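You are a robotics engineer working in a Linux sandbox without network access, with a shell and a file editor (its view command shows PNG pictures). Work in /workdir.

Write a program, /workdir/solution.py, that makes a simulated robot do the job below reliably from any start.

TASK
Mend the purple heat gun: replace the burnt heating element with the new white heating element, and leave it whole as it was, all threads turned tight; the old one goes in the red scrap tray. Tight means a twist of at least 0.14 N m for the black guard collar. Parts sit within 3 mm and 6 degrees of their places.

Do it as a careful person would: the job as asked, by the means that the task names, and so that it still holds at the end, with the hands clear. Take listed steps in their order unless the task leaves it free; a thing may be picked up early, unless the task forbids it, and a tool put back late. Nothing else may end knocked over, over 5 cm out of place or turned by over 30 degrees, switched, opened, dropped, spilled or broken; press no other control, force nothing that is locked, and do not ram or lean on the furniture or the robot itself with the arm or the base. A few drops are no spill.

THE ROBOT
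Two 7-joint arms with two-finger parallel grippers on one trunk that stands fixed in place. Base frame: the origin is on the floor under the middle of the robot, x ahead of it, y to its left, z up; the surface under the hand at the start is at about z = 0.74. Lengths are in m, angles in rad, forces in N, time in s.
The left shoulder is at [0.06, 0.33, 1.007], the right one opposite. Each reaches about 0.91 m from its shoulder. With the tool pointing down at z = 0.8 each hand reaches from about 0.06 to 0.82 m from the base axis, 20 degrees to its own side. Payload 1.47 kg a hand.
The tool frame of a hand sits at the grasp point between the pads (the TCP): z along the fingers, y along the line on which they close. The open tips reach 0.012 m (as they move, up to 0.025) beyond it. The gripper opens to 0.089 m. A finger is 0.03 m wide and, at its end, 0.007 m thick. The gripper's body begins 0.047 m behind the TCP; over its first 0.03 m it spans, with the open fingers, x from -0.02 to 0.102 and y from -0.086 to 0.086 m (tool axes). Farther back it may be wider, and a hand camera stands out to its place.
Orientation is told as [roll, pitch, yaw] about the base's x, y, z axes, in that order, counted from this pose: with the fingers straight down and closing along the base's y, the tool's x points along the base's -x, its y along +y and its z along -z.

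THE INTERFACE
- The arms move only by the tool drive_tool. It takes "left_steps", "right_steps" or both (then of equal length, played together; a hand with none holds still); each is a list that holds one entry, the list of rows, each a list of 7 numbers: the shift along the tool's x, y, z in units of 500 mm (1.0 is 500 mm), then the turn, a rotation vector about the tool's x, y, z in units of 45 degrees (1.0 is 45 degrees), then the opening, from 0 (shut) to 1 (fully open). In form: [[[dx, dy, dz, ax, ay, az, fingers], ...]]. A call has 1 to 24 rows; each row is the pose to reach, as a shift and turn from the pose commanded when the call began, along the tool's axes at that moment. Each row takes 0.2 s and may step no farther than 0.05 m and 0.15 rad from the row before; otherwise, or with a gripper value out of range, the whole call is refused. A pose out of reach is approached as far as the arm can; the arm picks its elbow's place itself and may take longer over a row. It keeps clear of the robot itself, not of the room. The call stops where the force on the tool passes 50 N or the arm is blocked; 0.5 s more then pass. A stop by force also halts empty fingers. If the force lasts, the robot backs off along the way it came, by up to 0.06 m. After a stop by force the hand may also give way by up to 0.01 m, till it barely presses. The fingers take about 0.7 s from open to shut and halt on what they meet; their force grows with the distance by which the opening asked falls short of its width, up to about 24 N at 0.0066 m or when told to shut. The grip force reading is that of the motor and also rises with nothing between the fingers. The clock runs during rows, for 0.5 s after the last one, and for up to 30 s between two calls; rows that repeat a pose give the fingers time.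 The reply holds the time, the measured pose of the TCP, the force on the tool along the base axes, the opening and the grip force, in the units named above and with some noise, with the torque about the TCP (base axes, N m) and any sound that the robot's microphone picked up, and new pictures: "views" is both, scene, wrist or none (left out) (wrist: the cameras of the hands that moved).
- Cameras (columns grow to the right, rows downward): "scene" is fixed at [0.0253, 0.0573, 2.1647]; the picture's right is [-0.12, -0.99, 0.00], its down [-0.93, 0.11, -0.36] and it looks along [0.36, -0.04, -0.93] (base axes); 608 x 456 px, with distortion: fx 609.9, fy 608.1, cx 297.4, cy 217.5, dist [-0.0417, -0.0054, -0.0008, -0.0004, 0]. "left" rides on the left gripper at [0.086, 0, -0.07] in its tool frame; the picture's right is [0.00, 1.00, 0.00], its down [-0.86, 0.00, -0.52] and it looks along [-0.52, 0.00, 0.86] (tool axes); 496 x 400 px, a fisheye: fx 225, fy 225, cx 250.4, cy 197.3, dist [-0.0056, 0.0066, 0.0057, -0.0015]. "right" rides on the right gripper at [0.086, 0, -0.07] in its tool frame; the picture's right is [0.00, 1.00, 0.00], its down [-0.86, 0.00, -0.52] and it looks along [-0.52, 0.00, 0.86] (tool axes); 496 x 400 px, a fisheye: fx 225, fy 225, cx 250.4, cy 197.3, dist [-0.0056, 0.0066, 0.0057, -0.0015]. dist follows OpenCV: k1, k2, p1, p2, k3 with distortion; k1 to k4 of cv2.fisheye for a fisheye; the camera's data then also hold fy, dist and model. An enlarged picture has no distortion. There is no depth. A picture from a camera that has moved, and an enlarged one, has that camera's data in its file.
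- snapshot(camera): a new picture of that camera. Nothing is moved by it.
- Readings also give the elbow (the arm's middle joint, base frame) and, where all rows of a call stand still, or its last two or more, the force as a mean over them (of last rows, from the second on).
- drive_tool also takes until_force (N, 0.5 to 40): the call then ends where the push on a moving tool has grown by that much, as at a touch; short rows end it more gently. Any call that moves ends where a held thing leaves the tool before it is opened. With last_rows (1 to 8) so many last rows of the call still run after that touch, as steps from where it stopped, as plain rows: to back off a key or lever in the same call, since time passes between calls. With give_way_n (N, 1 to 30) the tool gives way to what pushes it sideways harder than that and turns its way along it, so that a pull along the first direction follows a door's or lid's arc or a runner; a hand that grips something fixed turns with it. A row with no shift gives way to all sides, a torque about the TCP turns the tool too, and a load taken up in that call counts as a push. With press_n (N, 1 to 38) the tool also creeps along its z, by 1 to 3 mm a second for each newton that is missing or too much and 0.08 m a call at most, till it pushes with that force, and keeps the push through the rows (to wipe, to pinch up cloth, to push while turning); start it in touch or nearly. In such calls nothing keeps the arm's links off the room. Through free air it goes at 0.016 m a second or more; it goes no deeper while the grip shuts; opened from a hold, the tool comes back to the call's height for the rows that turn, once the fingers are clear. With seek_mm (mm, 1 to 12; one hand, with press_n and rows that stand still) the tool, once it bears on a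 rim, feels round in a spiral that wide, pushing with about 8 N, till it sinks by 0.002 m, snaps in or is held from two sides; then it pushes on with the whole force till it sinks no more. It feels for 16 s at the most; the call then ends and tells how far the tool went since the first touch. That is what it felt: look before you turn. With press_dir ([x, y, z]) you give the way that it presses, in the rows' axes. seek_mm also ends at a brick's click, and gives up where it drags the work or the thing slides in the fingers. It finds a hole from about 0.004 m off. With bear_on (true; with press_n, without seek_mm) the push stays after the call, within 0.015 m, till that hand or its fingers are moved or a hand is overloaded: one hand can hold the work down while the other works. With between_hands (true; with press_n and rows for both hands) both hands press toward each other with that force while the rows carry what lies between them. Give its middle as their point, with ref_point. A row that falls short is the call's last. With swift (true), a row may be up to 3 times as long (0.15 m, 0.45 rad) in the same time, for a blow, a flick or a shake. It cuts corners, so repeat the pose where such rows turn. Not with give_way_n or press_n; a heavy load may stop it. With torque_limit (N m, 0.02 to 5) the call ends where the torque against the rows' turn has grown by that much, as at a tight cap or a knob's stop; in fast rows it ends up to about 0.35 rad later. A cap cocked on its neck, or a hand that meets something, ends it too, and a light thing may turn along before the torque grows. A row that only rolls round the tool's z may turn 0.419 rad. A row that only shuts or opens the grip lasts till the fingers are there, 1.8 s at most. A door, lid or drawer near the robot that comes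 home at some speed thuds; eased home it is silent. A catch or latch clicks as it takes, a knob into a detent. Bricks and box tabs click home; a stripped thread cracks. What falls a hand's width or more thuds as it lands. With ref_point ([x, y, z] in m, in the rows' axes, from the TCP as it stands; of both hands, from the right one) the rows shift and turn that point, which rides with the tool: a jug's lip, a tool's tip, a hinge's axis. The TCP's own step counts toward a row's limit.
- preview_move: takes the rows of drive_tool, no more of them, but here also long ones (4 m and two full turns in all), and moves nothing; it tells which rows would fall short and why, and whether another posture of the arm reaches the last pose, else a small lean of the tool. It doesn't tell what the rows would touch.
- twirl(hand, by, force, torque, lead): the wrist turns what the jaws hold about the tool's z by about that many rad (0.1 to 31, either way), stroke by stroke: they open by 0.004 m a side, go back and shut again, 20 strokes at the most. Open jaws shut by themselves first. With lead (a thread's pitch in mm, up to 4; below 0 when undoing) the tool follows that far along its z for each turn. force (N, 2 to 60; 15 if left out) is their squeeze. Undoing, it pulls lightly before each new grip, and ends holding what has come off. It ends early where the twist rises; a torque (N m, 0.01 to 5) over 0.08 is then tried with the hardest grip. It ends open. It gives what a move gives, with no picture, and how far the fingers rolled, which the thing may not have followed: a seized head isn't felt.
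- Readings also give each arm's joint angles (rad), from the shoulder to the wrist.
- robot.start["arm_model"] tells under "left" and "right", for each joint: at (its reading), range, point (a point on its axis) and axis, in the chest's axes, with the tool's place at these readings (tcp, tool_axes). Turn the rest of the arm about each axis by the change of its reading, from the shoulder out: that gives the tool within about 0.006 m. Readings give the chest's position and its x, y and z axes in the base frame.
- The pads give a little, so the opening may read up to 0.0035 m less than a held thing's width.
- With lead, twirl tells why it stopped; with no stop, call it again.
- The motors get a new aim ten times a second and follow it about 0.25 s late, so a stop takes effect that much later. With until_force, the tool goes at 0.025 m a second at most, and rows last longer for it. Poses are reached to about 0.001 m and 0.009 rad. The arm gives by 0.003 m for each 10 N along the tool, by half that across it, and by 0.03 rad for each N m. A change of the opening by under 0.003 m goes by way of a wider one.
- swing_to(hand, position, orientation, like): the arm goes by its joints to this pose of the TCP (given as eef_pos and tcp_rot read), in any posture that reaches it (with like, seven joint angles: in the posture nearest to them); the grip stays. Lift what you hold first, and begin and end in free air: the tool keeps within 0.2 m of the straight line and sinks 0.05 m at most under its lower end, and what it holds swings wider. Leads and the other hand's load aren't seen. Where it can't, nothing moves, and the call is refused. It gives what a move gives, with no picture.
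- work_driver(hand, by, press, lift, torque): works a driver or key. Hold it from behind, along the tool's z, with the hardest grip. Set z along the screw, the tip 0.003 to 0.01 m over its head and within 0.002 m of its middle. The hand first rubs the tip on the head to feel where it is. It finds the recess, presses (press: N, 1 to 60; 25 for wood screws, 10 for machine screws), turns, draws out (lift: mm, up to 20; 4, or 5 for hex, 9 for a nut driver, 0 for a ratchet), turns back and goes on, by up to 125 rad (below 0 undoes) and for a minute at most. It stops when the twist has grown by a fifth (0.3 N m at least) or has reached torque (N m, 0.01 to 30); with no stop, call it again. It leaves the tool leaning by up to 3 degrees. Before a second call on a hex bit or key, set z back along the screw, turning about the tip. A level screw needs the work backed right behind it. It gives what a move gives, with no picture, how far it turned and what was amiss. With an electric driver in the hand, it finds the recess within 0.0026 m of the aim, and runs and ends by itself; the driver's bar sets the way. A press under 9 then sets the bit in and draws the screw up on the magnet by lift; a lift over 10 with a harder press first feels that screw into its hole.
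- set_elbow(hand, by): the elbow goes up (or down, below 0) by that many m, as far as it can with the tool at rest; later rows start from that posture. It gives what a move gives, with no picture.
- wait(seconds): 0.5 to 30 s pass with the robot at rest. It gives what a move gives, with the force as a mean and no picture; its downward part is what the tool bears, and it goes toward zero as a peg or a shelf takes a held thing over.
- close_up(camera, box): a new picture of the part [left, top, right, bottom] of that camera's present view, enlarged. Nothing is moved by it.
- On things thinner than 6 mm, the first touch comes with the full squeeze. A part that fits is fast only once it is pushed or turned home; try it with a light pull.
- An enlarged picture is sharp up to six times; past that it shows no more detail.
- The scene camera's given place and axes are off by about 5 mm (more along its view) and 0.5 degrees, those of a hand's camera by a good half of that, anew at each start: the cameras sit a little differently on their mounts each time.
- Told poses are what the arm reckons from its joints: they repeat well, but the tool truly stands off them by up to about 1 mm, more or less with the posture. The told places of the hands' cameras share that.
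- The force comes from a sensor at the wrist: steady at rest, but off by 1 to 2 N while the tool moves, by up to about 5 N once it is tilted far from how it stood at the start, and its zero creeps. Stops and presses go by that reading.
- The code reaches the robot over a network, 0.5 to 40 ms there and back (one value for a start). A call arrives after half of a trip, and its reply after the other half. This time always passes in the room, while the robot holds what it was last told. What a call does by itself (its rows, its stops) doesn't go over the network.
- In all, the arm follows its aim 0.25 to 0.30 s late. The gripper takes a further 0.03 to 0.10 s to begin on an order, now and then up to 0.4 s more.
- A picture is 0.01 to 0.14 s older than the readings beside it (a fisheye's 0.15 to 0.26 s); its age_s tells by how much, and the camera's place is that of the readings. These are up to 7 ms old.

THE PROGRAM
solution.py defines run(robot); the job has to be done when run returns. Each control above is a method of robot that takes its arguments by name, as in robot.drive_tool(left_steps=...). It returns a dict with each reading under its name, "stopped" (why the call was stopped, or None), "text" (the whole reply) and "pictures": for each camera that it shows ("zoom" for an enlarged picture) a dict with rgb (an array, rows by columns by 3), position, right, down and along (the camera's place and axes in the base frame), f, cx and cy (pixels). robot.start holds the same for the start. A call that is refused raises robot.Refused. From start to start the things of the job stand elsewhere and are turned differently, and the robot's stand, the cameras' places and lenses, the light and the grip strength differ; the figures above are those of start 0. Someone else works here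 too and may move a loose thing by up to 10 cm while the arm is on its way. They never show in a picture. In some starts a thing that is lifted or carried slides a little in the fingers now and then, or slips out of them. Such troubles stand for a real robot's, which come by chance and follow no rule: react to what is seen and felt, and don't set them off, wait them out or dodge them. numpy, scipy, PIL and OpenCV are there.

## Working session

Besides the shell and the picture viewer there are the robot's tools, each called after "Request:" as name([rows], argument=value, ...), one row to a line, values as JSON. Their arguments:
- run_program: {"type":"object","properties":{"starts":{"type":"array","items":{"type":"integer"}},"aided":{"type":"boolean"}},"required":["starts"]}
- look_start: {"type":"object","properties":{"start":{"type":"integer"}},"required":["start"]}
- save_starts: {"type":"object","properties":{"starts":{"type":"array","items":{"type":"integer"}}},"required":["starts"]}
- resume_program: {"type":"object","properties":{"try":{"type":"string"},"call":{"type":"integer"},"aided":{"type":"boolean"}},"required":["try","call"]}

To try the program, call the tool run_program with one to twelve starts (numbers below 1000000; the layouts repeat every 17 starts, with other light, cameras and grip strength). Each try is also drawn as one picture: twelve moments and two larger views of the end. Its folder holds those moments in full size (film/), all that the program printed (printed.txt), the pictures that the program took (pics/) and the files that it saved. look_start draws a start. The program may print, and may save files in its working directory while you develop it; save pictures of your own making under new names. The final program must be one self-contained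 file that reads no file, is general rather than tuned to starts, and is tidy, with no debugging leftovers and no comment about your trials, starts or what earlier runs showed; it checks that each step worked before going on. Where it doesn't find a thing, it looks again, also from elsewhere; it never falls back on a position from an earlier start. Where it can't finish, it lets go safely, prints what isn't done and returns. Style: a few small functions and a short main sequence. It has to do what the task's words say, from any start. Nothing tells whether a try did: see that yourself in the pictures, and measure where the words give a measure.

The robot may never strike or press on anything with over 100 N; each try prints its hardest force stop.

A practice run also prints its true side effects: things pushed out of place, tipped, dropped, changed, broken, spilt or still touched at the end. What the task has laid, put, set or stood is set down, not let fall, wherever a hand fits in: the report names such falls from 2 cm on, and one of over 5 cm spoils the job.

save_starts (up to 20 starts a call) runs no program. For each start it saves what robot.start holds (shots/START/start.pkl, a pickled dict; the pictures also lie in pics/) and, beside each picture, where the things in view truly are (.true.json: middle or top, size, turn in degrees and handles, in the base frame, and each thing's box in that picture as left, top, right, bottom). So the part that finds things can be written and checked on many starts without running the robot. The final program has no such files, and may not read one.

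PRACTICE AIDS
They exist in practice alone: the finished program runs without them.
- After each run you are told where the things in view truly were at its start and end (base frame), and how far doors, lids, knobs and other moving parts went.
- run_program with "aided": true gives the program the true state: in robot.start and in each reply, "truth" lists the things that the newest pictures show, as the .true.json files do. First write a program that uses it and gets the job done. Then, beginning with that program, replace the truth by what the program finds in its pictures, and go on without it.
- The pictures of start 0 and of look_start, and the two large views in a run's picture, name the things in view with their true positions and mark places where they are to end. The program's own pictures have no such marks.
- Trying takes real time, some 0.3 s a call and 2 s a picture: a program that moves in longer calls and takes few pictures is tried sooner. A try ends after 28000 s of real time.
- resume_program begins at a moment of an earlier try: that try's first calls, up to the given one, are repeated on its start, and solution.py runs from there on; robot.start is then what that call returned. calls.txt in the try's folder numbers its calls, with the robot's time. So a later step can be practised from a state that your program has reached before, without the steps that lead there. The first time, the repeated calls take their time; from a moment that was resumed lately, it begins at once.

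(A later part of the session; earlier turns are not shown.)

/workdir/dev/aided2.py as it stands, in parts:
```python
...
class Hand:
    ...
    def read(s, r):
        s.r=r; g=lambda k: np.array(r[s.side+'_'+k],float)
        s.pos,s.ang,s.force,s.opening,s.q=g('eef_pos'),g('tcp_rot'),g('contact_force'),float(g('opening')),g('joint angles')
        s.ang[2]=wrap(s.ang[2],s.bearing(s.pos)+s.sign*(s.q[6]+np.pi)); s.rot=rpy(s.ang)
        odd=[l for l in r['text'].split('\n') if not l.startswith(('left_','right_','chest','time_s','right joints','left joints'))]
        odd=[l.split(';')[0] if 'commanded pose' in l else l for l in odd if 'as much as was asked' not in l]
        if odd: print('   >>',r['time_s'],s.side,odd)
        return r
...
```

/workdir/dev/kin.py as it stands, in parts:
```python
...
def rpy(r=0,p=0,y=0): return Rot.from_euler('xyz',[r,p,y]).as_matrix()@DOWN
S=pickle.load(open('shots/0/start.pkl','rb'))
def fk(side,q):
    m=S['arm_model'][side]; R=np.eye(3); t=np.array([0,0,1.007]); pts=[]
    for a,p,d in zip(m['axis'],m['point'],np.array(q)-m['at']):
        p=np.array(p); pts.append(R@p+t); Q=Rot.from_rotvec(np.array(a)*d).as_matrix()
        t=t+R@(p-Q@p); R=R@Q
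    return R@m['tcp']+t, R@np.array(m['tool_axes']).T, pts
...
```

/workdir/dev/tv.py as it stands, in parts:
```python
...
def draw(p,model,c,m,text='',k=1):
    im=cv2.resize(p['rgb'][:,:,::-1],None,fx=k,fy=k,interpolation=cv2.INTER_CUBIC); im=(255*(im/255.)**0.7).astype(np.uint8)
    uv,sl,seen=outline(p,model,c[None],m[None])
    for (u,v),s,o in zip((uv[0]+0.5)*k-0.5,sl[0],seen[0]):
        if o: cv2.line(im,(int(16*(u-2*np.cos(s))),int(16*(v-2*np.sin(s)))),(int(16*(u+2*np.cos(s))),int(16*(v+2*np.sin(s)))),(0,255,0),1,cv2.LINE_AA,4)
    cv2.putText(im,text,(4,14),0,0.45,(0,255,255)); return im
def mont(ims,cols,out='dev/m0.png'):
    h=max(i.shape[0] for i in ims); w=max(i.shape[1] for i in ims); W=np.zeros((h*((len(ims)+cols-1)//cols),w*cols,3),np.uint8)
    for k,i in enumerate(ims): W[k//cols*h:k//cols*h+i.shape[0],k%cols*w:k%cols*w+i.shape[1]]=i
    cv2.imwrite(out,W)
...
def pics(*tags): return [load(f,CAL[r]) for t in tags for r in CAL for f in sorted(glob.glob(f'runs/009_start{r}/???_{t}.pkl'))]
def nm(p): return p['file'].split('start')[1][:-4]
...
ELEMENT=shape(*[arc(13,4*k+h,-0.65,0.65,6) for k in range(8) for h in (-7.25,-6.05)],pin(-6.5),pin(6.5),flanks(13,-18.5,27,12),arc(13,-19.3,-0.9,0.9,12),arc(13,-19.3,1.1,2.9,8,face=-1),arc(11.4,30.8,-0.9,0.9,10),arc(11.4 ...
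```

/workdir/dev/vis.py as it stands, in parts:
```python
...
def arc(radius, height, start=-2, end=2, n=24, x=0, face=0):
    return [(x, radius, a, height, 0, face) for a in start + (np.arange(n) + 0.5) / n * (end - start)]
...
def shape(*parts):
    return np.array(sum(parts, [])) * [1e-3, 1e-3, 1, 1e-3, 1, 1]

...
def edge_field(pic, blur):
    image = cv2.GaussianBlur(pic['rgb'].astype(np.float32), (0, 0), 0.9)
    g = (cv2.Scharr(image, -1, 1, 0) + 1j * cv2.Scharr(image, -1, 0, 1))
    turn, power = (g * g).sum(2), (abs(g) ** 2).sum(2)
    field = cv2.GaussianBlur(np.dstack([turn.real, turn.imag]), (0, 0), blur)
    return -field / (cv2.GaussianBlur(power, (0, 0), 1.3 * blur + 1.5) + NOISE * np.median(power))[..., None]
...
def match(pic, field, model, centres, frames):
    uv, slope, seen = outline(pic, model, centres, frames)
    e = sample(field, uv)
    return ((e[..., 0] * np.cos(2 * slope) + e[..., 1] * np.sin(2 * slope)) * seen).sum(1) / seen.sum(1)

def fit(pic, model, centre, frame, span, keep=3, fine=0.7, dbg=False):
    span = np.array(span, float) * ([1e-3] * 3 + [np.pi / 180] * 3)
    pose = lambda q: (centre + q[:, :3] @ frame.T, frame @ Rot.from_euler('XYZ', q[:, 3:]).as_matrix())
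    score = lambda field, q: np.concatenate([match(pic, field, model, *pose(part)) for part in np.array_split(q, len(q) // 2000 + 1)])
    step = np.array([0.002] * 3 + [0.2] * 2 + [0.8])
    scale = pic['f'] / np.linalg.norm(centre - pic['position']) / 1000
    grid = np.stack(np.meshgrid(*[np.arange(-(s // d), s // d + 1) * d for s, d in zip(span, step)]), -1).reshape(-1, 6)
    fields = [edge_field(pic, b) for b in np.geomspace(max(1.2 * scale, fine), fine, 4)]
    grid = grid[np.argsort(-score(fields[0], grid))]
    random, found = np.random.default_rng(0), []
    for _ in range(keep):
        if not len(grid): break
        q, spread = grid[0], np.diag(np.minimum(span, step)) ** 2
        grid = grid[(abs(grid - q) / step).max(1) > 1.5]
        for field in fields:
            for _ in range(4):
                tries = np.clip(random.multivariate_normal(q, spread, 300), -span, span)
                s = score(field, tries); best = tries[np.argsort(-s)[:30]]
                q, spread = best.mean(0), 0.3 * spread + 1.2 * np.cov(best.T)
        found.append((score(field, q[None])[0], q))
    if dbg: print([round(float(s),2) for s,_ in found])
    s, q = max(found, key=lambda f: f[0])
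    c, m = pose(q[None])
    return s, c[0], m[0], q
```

View /workdir/dev/m0.png

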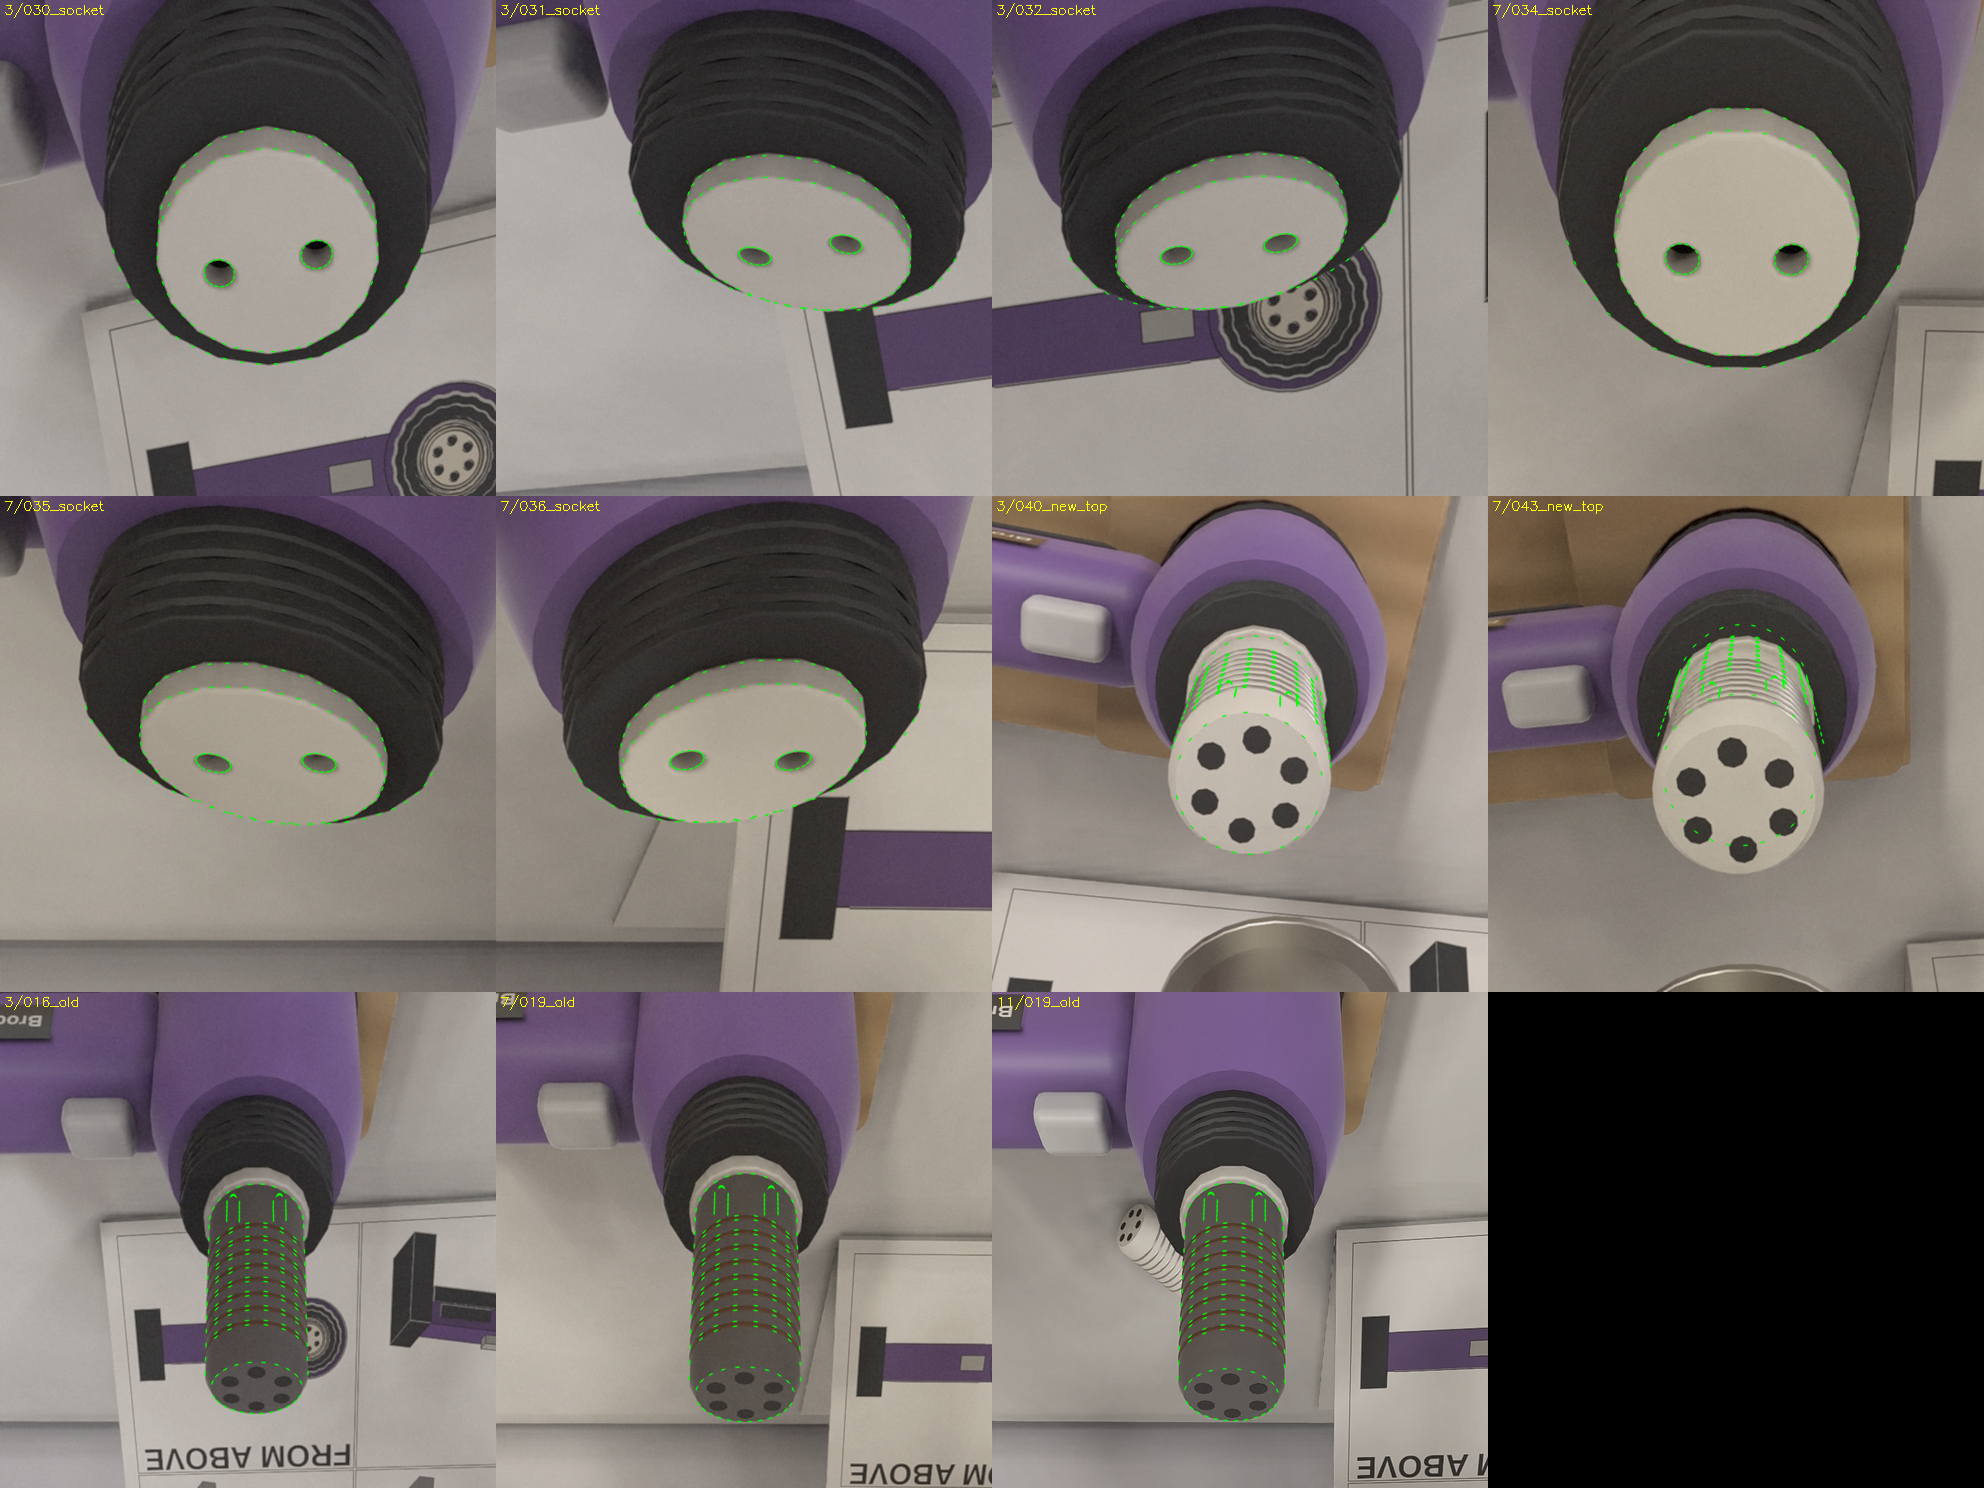

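```bash
cd /workdir; python - <<'E'
s=open('dev/vis.py').read()
s=s[:s.index('def fit(')]+'''
def fit(pic, model, centre, frame, span, keep=3, fine=0.7, mesh=2, dbg=False):
    unit = np.array([1e-3] * 3 + [np.pi / 180] * 3)
    span, step = span * unit, np.array([mesh] * 3 + [3 * mesh] * 2 + [40]) * unit
    pose = lambda q: (centre + q[:, :3] @ frame.T, frame @ Rot.from_euler('XYZ', q[:, 3:]).as_matrix())
    score = lambda field, q, thin: np.concatenate([match(pic, field, model[::thin], *pose(part)) for part in np.array_split(q, len(q) // 2000 + 1)])
    scale = pic['f'] / np.linalg.norm(centre - pic['position']) / 1000
    grid = np.stack(np.meshgrid(*[np.arange(-(s // d), s // d + 1) * d for s, d in zip(span, step)]), -1).reshape(-1, 6)
    fields = [edge_field(pic, b) for b in np.geomspace(max(0.4 * mesh * scale, fine), fine, 4)]
    grid = grid[np.argsort(-score(fields[0], grid, 5))]
    random, found = np.random.default_rng(0), []
    for _ in range(keep):
        if not len(grid): break
        q, spread = grid[0], np.diag(np.minimum(span, step)) ** 2
        grid = grid[(abs(grid - q) / step).max(1) > 1.5]
        for field in fields:
            for _ in range(4):
                tries = np.clip(random.multivariate_normal(q, spread, 300), -span, span)
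                s = score(field, tries, 1); best = tries[np.argsort(-s)[:30]]
                q, spread = best.mean(0), 0.3 * spread + 1.2 * np.cov(best.T)
        found.append((score(field, q[None], 1)[0], q))
    if dbg: print([(round(float(s),2),(q/unit).round().tolist()) for s,q in found])
    s, q = max(found, key=lambda f: f[0])
    c, m = pose(q[None])
    return s, c[0], m[0], q
'''
open('dev/vis.py','w').write(s)
E
cat >> dev/tv.py <<'E'
SOCKET=shape(arc(14.3,0,n=48),arc(14.2,-3,-0.9,0.9,20),arc(2,0,n=16,x=-6.5),arc(2,0,n=16,x=6.5),arc(20.6,-3.8,1,3,24))
LYING=np.array([[0,1,0],[0,0,1],[1,0,0.]])
E
cat > dev/t6.py <<'E'
from tv import *
ims=[]
for p in pics('tile'):
    e=np.array(p['T']['white']['centre']); t=time.time()
    s,c,m,q=fit(p,ELEMENT,e+[0.03,0.03,0],LYING,[0,150,150,180,0,0],keep=10,mesh=5,dbg=True); print(nm(p),round(s,2),(c-e)*1000,np.degrees(q[3:]),p['T']['white']['yaw'],time.time()-t)
    ims.append(draw(p,ELEMENT,c,m,nm(p)))
mont(ims,3)
E
python dev/t6.py
```

```text
[(0.94, [0.0, -30.0, -30.0, 180.0, 0.0, 0.0]), (1.04, [0.0, -30.0, -30.0, -178.0, 0.0, 0.0]), (0.83, [0.0, -29.0, -41.0, 3.0, 0.0, 0.0]), (0.83, [0.0, -30.0, -41.0, 3.0, 0.0, 0.0]), (0.94, [0.0, -30.0, -30.0, 180.0, 0.0, 0.0]), (1.04, [0.0, -30.0, -30.0, -177.0, 0.0, 0.0]), (0.83, [0.0, -30.0, -41.0, 3.0, 0.0, 0.0]), (0.94, [0.0, -30.0, -30.0, 180.0, 0.0, 0.0]), (1.04, [0.0, -30.0, -30.0, -177.0, 0.0, 0.0]), (0.62, [0.0, -30.0, -53.0, 2.0, 0.0, 0.0])]
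3/022_tile 1.04 [-0.19  0.08  0.  ] [-177.48    0.      0.  ] 3.0 2.595367670059204
[(0.82, [0.0, -31.0, -30.0, -134.0, 0.0, 0.0]), (0.57, [0.0, -21.0, -40.0, -133.0, 0.0, 0.0]), (0.63, [0.0, -11.0, -48.0, 48.0, 0.0, 0.0]), (0.52, [0.0, 74.0, -73.0, 0.0, 0.0, 0.0]), (0.49, [0.0, 70.0, -61.0, -177.0, 0.0, 0.0]), (0.48, [0.0, 72.0, -61.0, 180.0, 0.0, 0.0]), (0.4, [0.0, 55.0, -29.0, 174.0, 0.0, 0.0]), (0.73, [0.0, -21.0, -40.0, 47.0, 0.0, 0.0]), (0.33, [0.0, 53.0, 98.0, -165.0, 0.0, 0.0]), (0.38, [0.0, 54.0, -60.0, 3.0, 0.0, 0.0])]
7/025_tile 0.82 [-1.33  0.43  0.  ] [-134.06    0.      0.  ] 47.0 2.6249306201934814
[(0.82, [0.0, -30.0, -29.0, 128.0, 0.0, 0.0]), (0.77, [0.0, -39.0, -36.0, -52.0, 0.0, 0.0]), (0.77, [0.0, -39.0, -36.0, -52.0, 0.0, 0.0]), (0.55, [0.0, -20.0, -21.0, 128.0, 0.0, 0.0]), (0.77, [0.0, -39.0, -36.0, -52.0, 0.0, 0.0]), (0.82, [0.0, -30.0, -29.0, 128.0, 0.0, 0.0]), (0.35, [0.0, 10.0, 110.0, -165.0, 0.0, 0.0]), (0.45, [0.0, 12.0, 93.0, -165.0, 0.0, 0.0]), (0.45, [0.0, 12.0, 93.0, -165.0, 0.0, 0.0]), (0.36, [0.0, 36.0, 95.0, 180.0, 0.0, 0.0])]
11/025_tile 0.82 [-0.5   0.64  0.  ] [128.27   0.     0.  ] -52.0 2.6355478763580322
```

View /workdir/dev/m0.png

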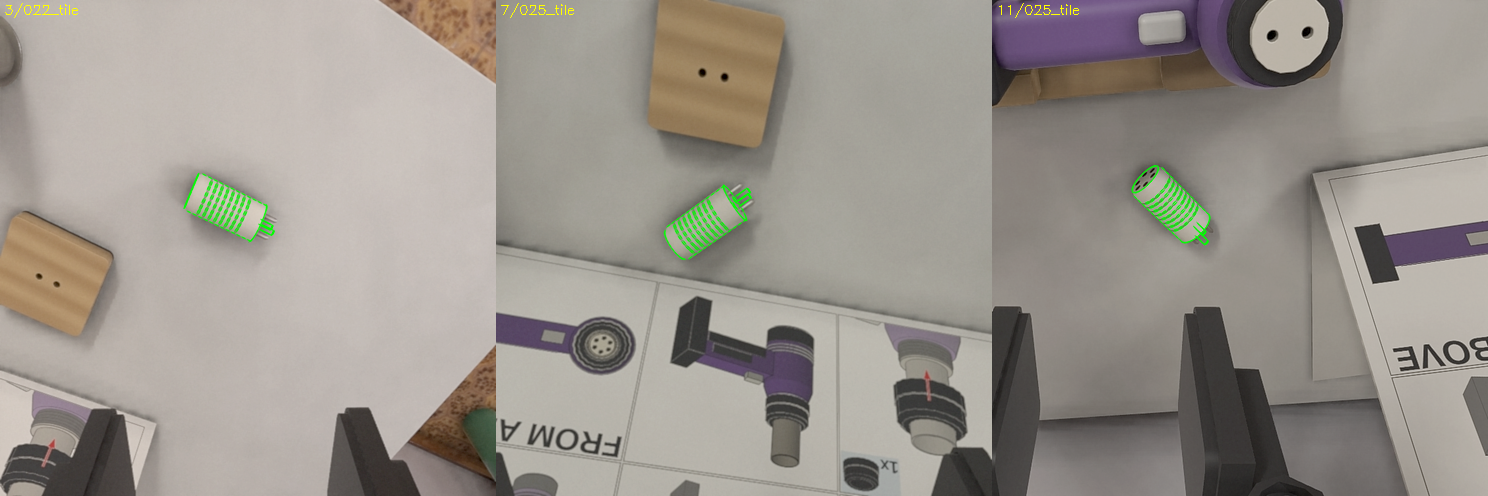

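```bash
cd /workdir; cat > dev/k2.py <<'E'
from kin import *
np.set_printoptions(precision=2,suppress=True,linewidth=170)
for s in ('left','right'):
    m=S['arm_model'][s]; print(s,m['range']); print(np.array(m['axis']).round(2).tolist()); print(np.array(m['point']).round(3).tolist())
def ik2(side,p,R,q0,j3):
    rg=np.array(S['arm_model'][side]['range'])
    def f(q):
        P,Q,pts=fk(side,q); return np.r_[(P-p)*100,Rot.from_matrix(Q@R.T).as_rotvec()*30,3*(q[2]-j3)]
    s=least_squares(f,np.clip(q0,rg[:,0]+.06,rg[:,1]-.06),max_nfev=60); return s.x,np.linalg.norm(s.fun[:6])
for side,p,a in [('left',(0.33,0.42,1.1),(0,0,0.5)),('left',(0.425,-0.13,0.78),(0,0,4.71)),('left',(0.68,0.078,0.98),(0,0,0.18)),('right',(0.33,-0.42,1.1),(0,0,-0.5)),('right',(0.727,-0.121,0.77),(0,0,-5.6)),('right',(0.45,0.0,0.77),(0,0.785,-1.57))]:
    print(side,p,a)
    for j3 in (-1.2,-0.6,-0.3,0,0.3,0.6,1.2):
        q0=np.array([0.5,0.3,j3,1.5,0,1.3,-2.5+abs(a[2])])
        q,e=ik2(side,np.array(p),rpy(*a),q0,j3); print('  ',q,round(e,2),fk(side,q)[2][3])
E
python dev/k2.py
```

```text
left [[-3.05433, 3.05433], [-2.02458, 2.05949], [-3.05433, 3.05433], [-0.05236, 3.15905], [-3.05433, 3.05433], [-1.65806, 3.10669], [-3.05433, 3.05433]]
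[[0.0, 0.0, -1.0], [0.62, 0.78, 0.0], [0.2, -0.16, -0.97], [0.6, 0.8, -0.01], [-0.8, 0.6, 0.07], [0.6, 0.8, 0.0], [-0.0, 0.0, 1.0]]
[[0.06, 0.33, 0.0], [0.06, 0.33, 0.0], [0.0, 0.378, 0.283], [0.041, 0.348, 0.296], [0.319, 0.14, 0.351], [0.319, 0.14, 0.351], [0.38, 0.095, 0.254]]
right [[-3.05433, 3.05433], [-2.02458, 2.05949], [-3.05433, 3.05433], [-0.05236, 3.15905], [-3.05433, 3.05433], [-1.65806, 3.10669], [-3.05433, 3.05433]]
[[0.0, 0.0, 1.0], [-0.96, 0.29, 0.0], [-0.21, -0.7, 0.68], [-0.62, 0.64, 0.46], [0.75, 0.65, 0.12], [-0.65, 0.76, -0.0], [0.0, 0.0, -1.0]]
[[0.06, -0.33, 0.0], [0.06, -0.33, 0.0], [-0.001, -0.535, 0.201], [0.038, -0.517, 0.23], [0.312, -0.327, 0.339], [0.312, -0.327, 0.339], [0.37, -0.277, 0.243]]
left (0.33, 0.42, 1.1) (0, 0, 0.5)
   [ 1.16 -1.16 -0.69  2.15 -0.67  1.96 -2.09] 0.15 [-0.01  0.57  1.16]
   [ 1.59 -1.46 -0.6   2.09 -0.84  2.28 -1.76] 0.0 [0.09 0.62 1.08]
   [ 0.14 -0.69 -0.3   2.22 -0.19  1.59 -2.74] 0.0 [-0.08  0.37  1.26]
   [-0.32 -0.65 -0.    2.23 -0.    1.56 -2.96] 0.0 [-0.07  0.29  1.27]
   [-0.79 -0.69  0.3   2.22  0.19  1.59 -3.19] 0.0 [-0.03  0.21  1.26]
   [-1.38 -0.89  0.6   2.19  0.46  1.73 -3.54] 0.0 [0.05 0.13 1.22]
   [-1.81 -1.16  0.69  2.15  0.67  1.96 -3.84] 0.15 [0.15 0.09 1.16]
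left (0.425, -0.13, 0.78) (0, 0, 4.71)
   [ 1.77  1.12 -1.2   1.65  1.12  1.2   1.86] 0.0 [0.05 0.05 1.12]
   [ 1.4   0.73 -0.6   1.71  0.52  0.87  2.15] 0.0 [0.13 0.11 1.2 ]
   [ 1.16  0.65 -0.3   1.72  0.25  0.81  2.31] 0.0 [0.16 0.14 1.21]
   [ 0.9   0.63  0.    1.73 -0.    0.79  2.47] 0.0 [0.19 0.16 1.21]
   [ 0.64  0.65  0.3   1.72 -0.25  0.81  2.63] 0.0 [0.22 0.19 1.21]
   [ 0.4   0.73  0.6   1.71 -0.52  0.87  2.79] 0.0 [0.26 0.21 1.2 ]
   [ 0.03  1.12  1.2   1.65 -1.12  1.2   3.08] 0.0 [0.33 0.27 1.12]
left (0.68, 0.078, 0.98) (0, 0, 0.18)
   [ 0.81  1.04 -1.2   0.79  0.95  1.7  -2.88] 0.0 [0.28 0.17 1.14]
   [ 0.65  0.86 -0.6   0.83  0.44  1.55 -2.74] 0.0 [0.28 0.2  1.17]
   [ 0.53  0.81 -0.3   0.84  0.22  1.51 -2.66] 0.0 [0.28 0.22 1.17]
   [ 0.39  0.8   0.    0.85 -0.    1.5  -2.58] 0.0 [0.29 0.24 1.17]
   [ 0.25  0.81  0.3   0.85 -0.22  1.51 -2.49] 0.0 [0.3  0.25 1.17]
   [ 0.12  0.86  0.6   0.83 -0.44  1.55 -2.41] 0.0 [0.3  0.27 1.17]
   [-2.34 -1.34  1.2   0.77  1.67  1.99 -2.94] 0.0 [0.29 0.16 1.09]
right (0.33, -0.42, 1.1) (0, 0, -0.5)
   [ 1.16 -1.16 -0.69  2.15 -0.67  1.96 -2.09] 0.15 [-0.01 -0.57  1.16]
   [ 1.59 -1.46 -0.6   2.09 -0.84  2.28 -1.76] 0.0 [ 0.09 -0.62  1.08]
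   [ 0.14 -0.69 -0.3   2.22 -0.19  1.59 -2.74] 0.0 [-0.08 -0.37  1.26]
   [-0.32 -0.65  0.    2.23 -0.    1.56 -2.96] 0.0 [-0.07 -0.29  1.27]
   [-0.79 -0.69  0.3   2.22  0.19  1.59 -3.19] 0.0 [-0.03 -0.21  1.27]
   [-1.38 -0.89  0.6   2.19  0.46  1.73 -3.54] 0.0 [ 0.05 -0.13  1.22]
   [-1.81 -1.16  0.69  2.15  0.67  1.96 -3.84] 0.15 [ 0.15 -0.09  1.16]
right (0.727, -0.121, 0.77) (0, 0, -5.6)
   [ 2.99 -1.73 -1.2   0.9  -1.93  1.76  3.14] 0.0 [ 0.36 -0.33  0.98]
   [ 0.59  1.16 -0.6   0.94  0.59  1.19  2.53] 0.0 [ 0.31 -0.2   1.09]
   [ 0.46  1.09 -0.3   0.96  0.29  1.12  2.64] 0.0 [ 0.32 -0.22  1.1 ]
   [ 0.3   1.07 -0.    0.97  0.    1.1   2.76] 0.0 [ 0.33 -0.25  1.1 ]
   [ 0.15  1.09  0.3   0.96 -0.29  1.12  2.88] 0.0 [ 0.34 -0.27  1.1 ]
   [ 0.02  1.16  0.6   0.94 -0.59  1.19  2.99] 0.0 [ 0.35 -0.3   1.09]
   [-0.16  1.38  1.2   0.9  -1.19  1.41  3.13] 0.0 [ 0.36 -0.33  1.04]
right (0.45, 0.0, 0.77) (0, 0.785, -1.57)
   [ 2.58 -0.85 -2.03  2.38  0.5   0.04 -1.8 ] 0.31 [ 0.28 -0.42  1.18]
   [ 2.57 -0.84 -2.02  2.39  0.53  0.04 -1.83] 0.53 [ 0.28 -0.42  1.18]
   [ 0.8   0.43 -0.3   2.25  1.61  0.77 -2.43] 0.0 [ 0.19 -0.22  1.25]
   [ 0.52  0.42  0.    2.25  1.55  0.66 -2.43] 0.0 [ 0.2  -0.25  1.25]
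   [ 0.24  0.43  0.3   2.25  1.48  0.55 -2.42] 0.0 [ 0.22 -0.27  1.25]
   [-0.04  0.49  0.6   2.26  1.38  0.43 -2.4 ] 0.0 [ 0.24 -0.31  1.24]
   [-0.56  0.85  1.1   2.37  0.46  0.05 -1.77] 0.04 [ 0.28 -0.42  1.18]
```

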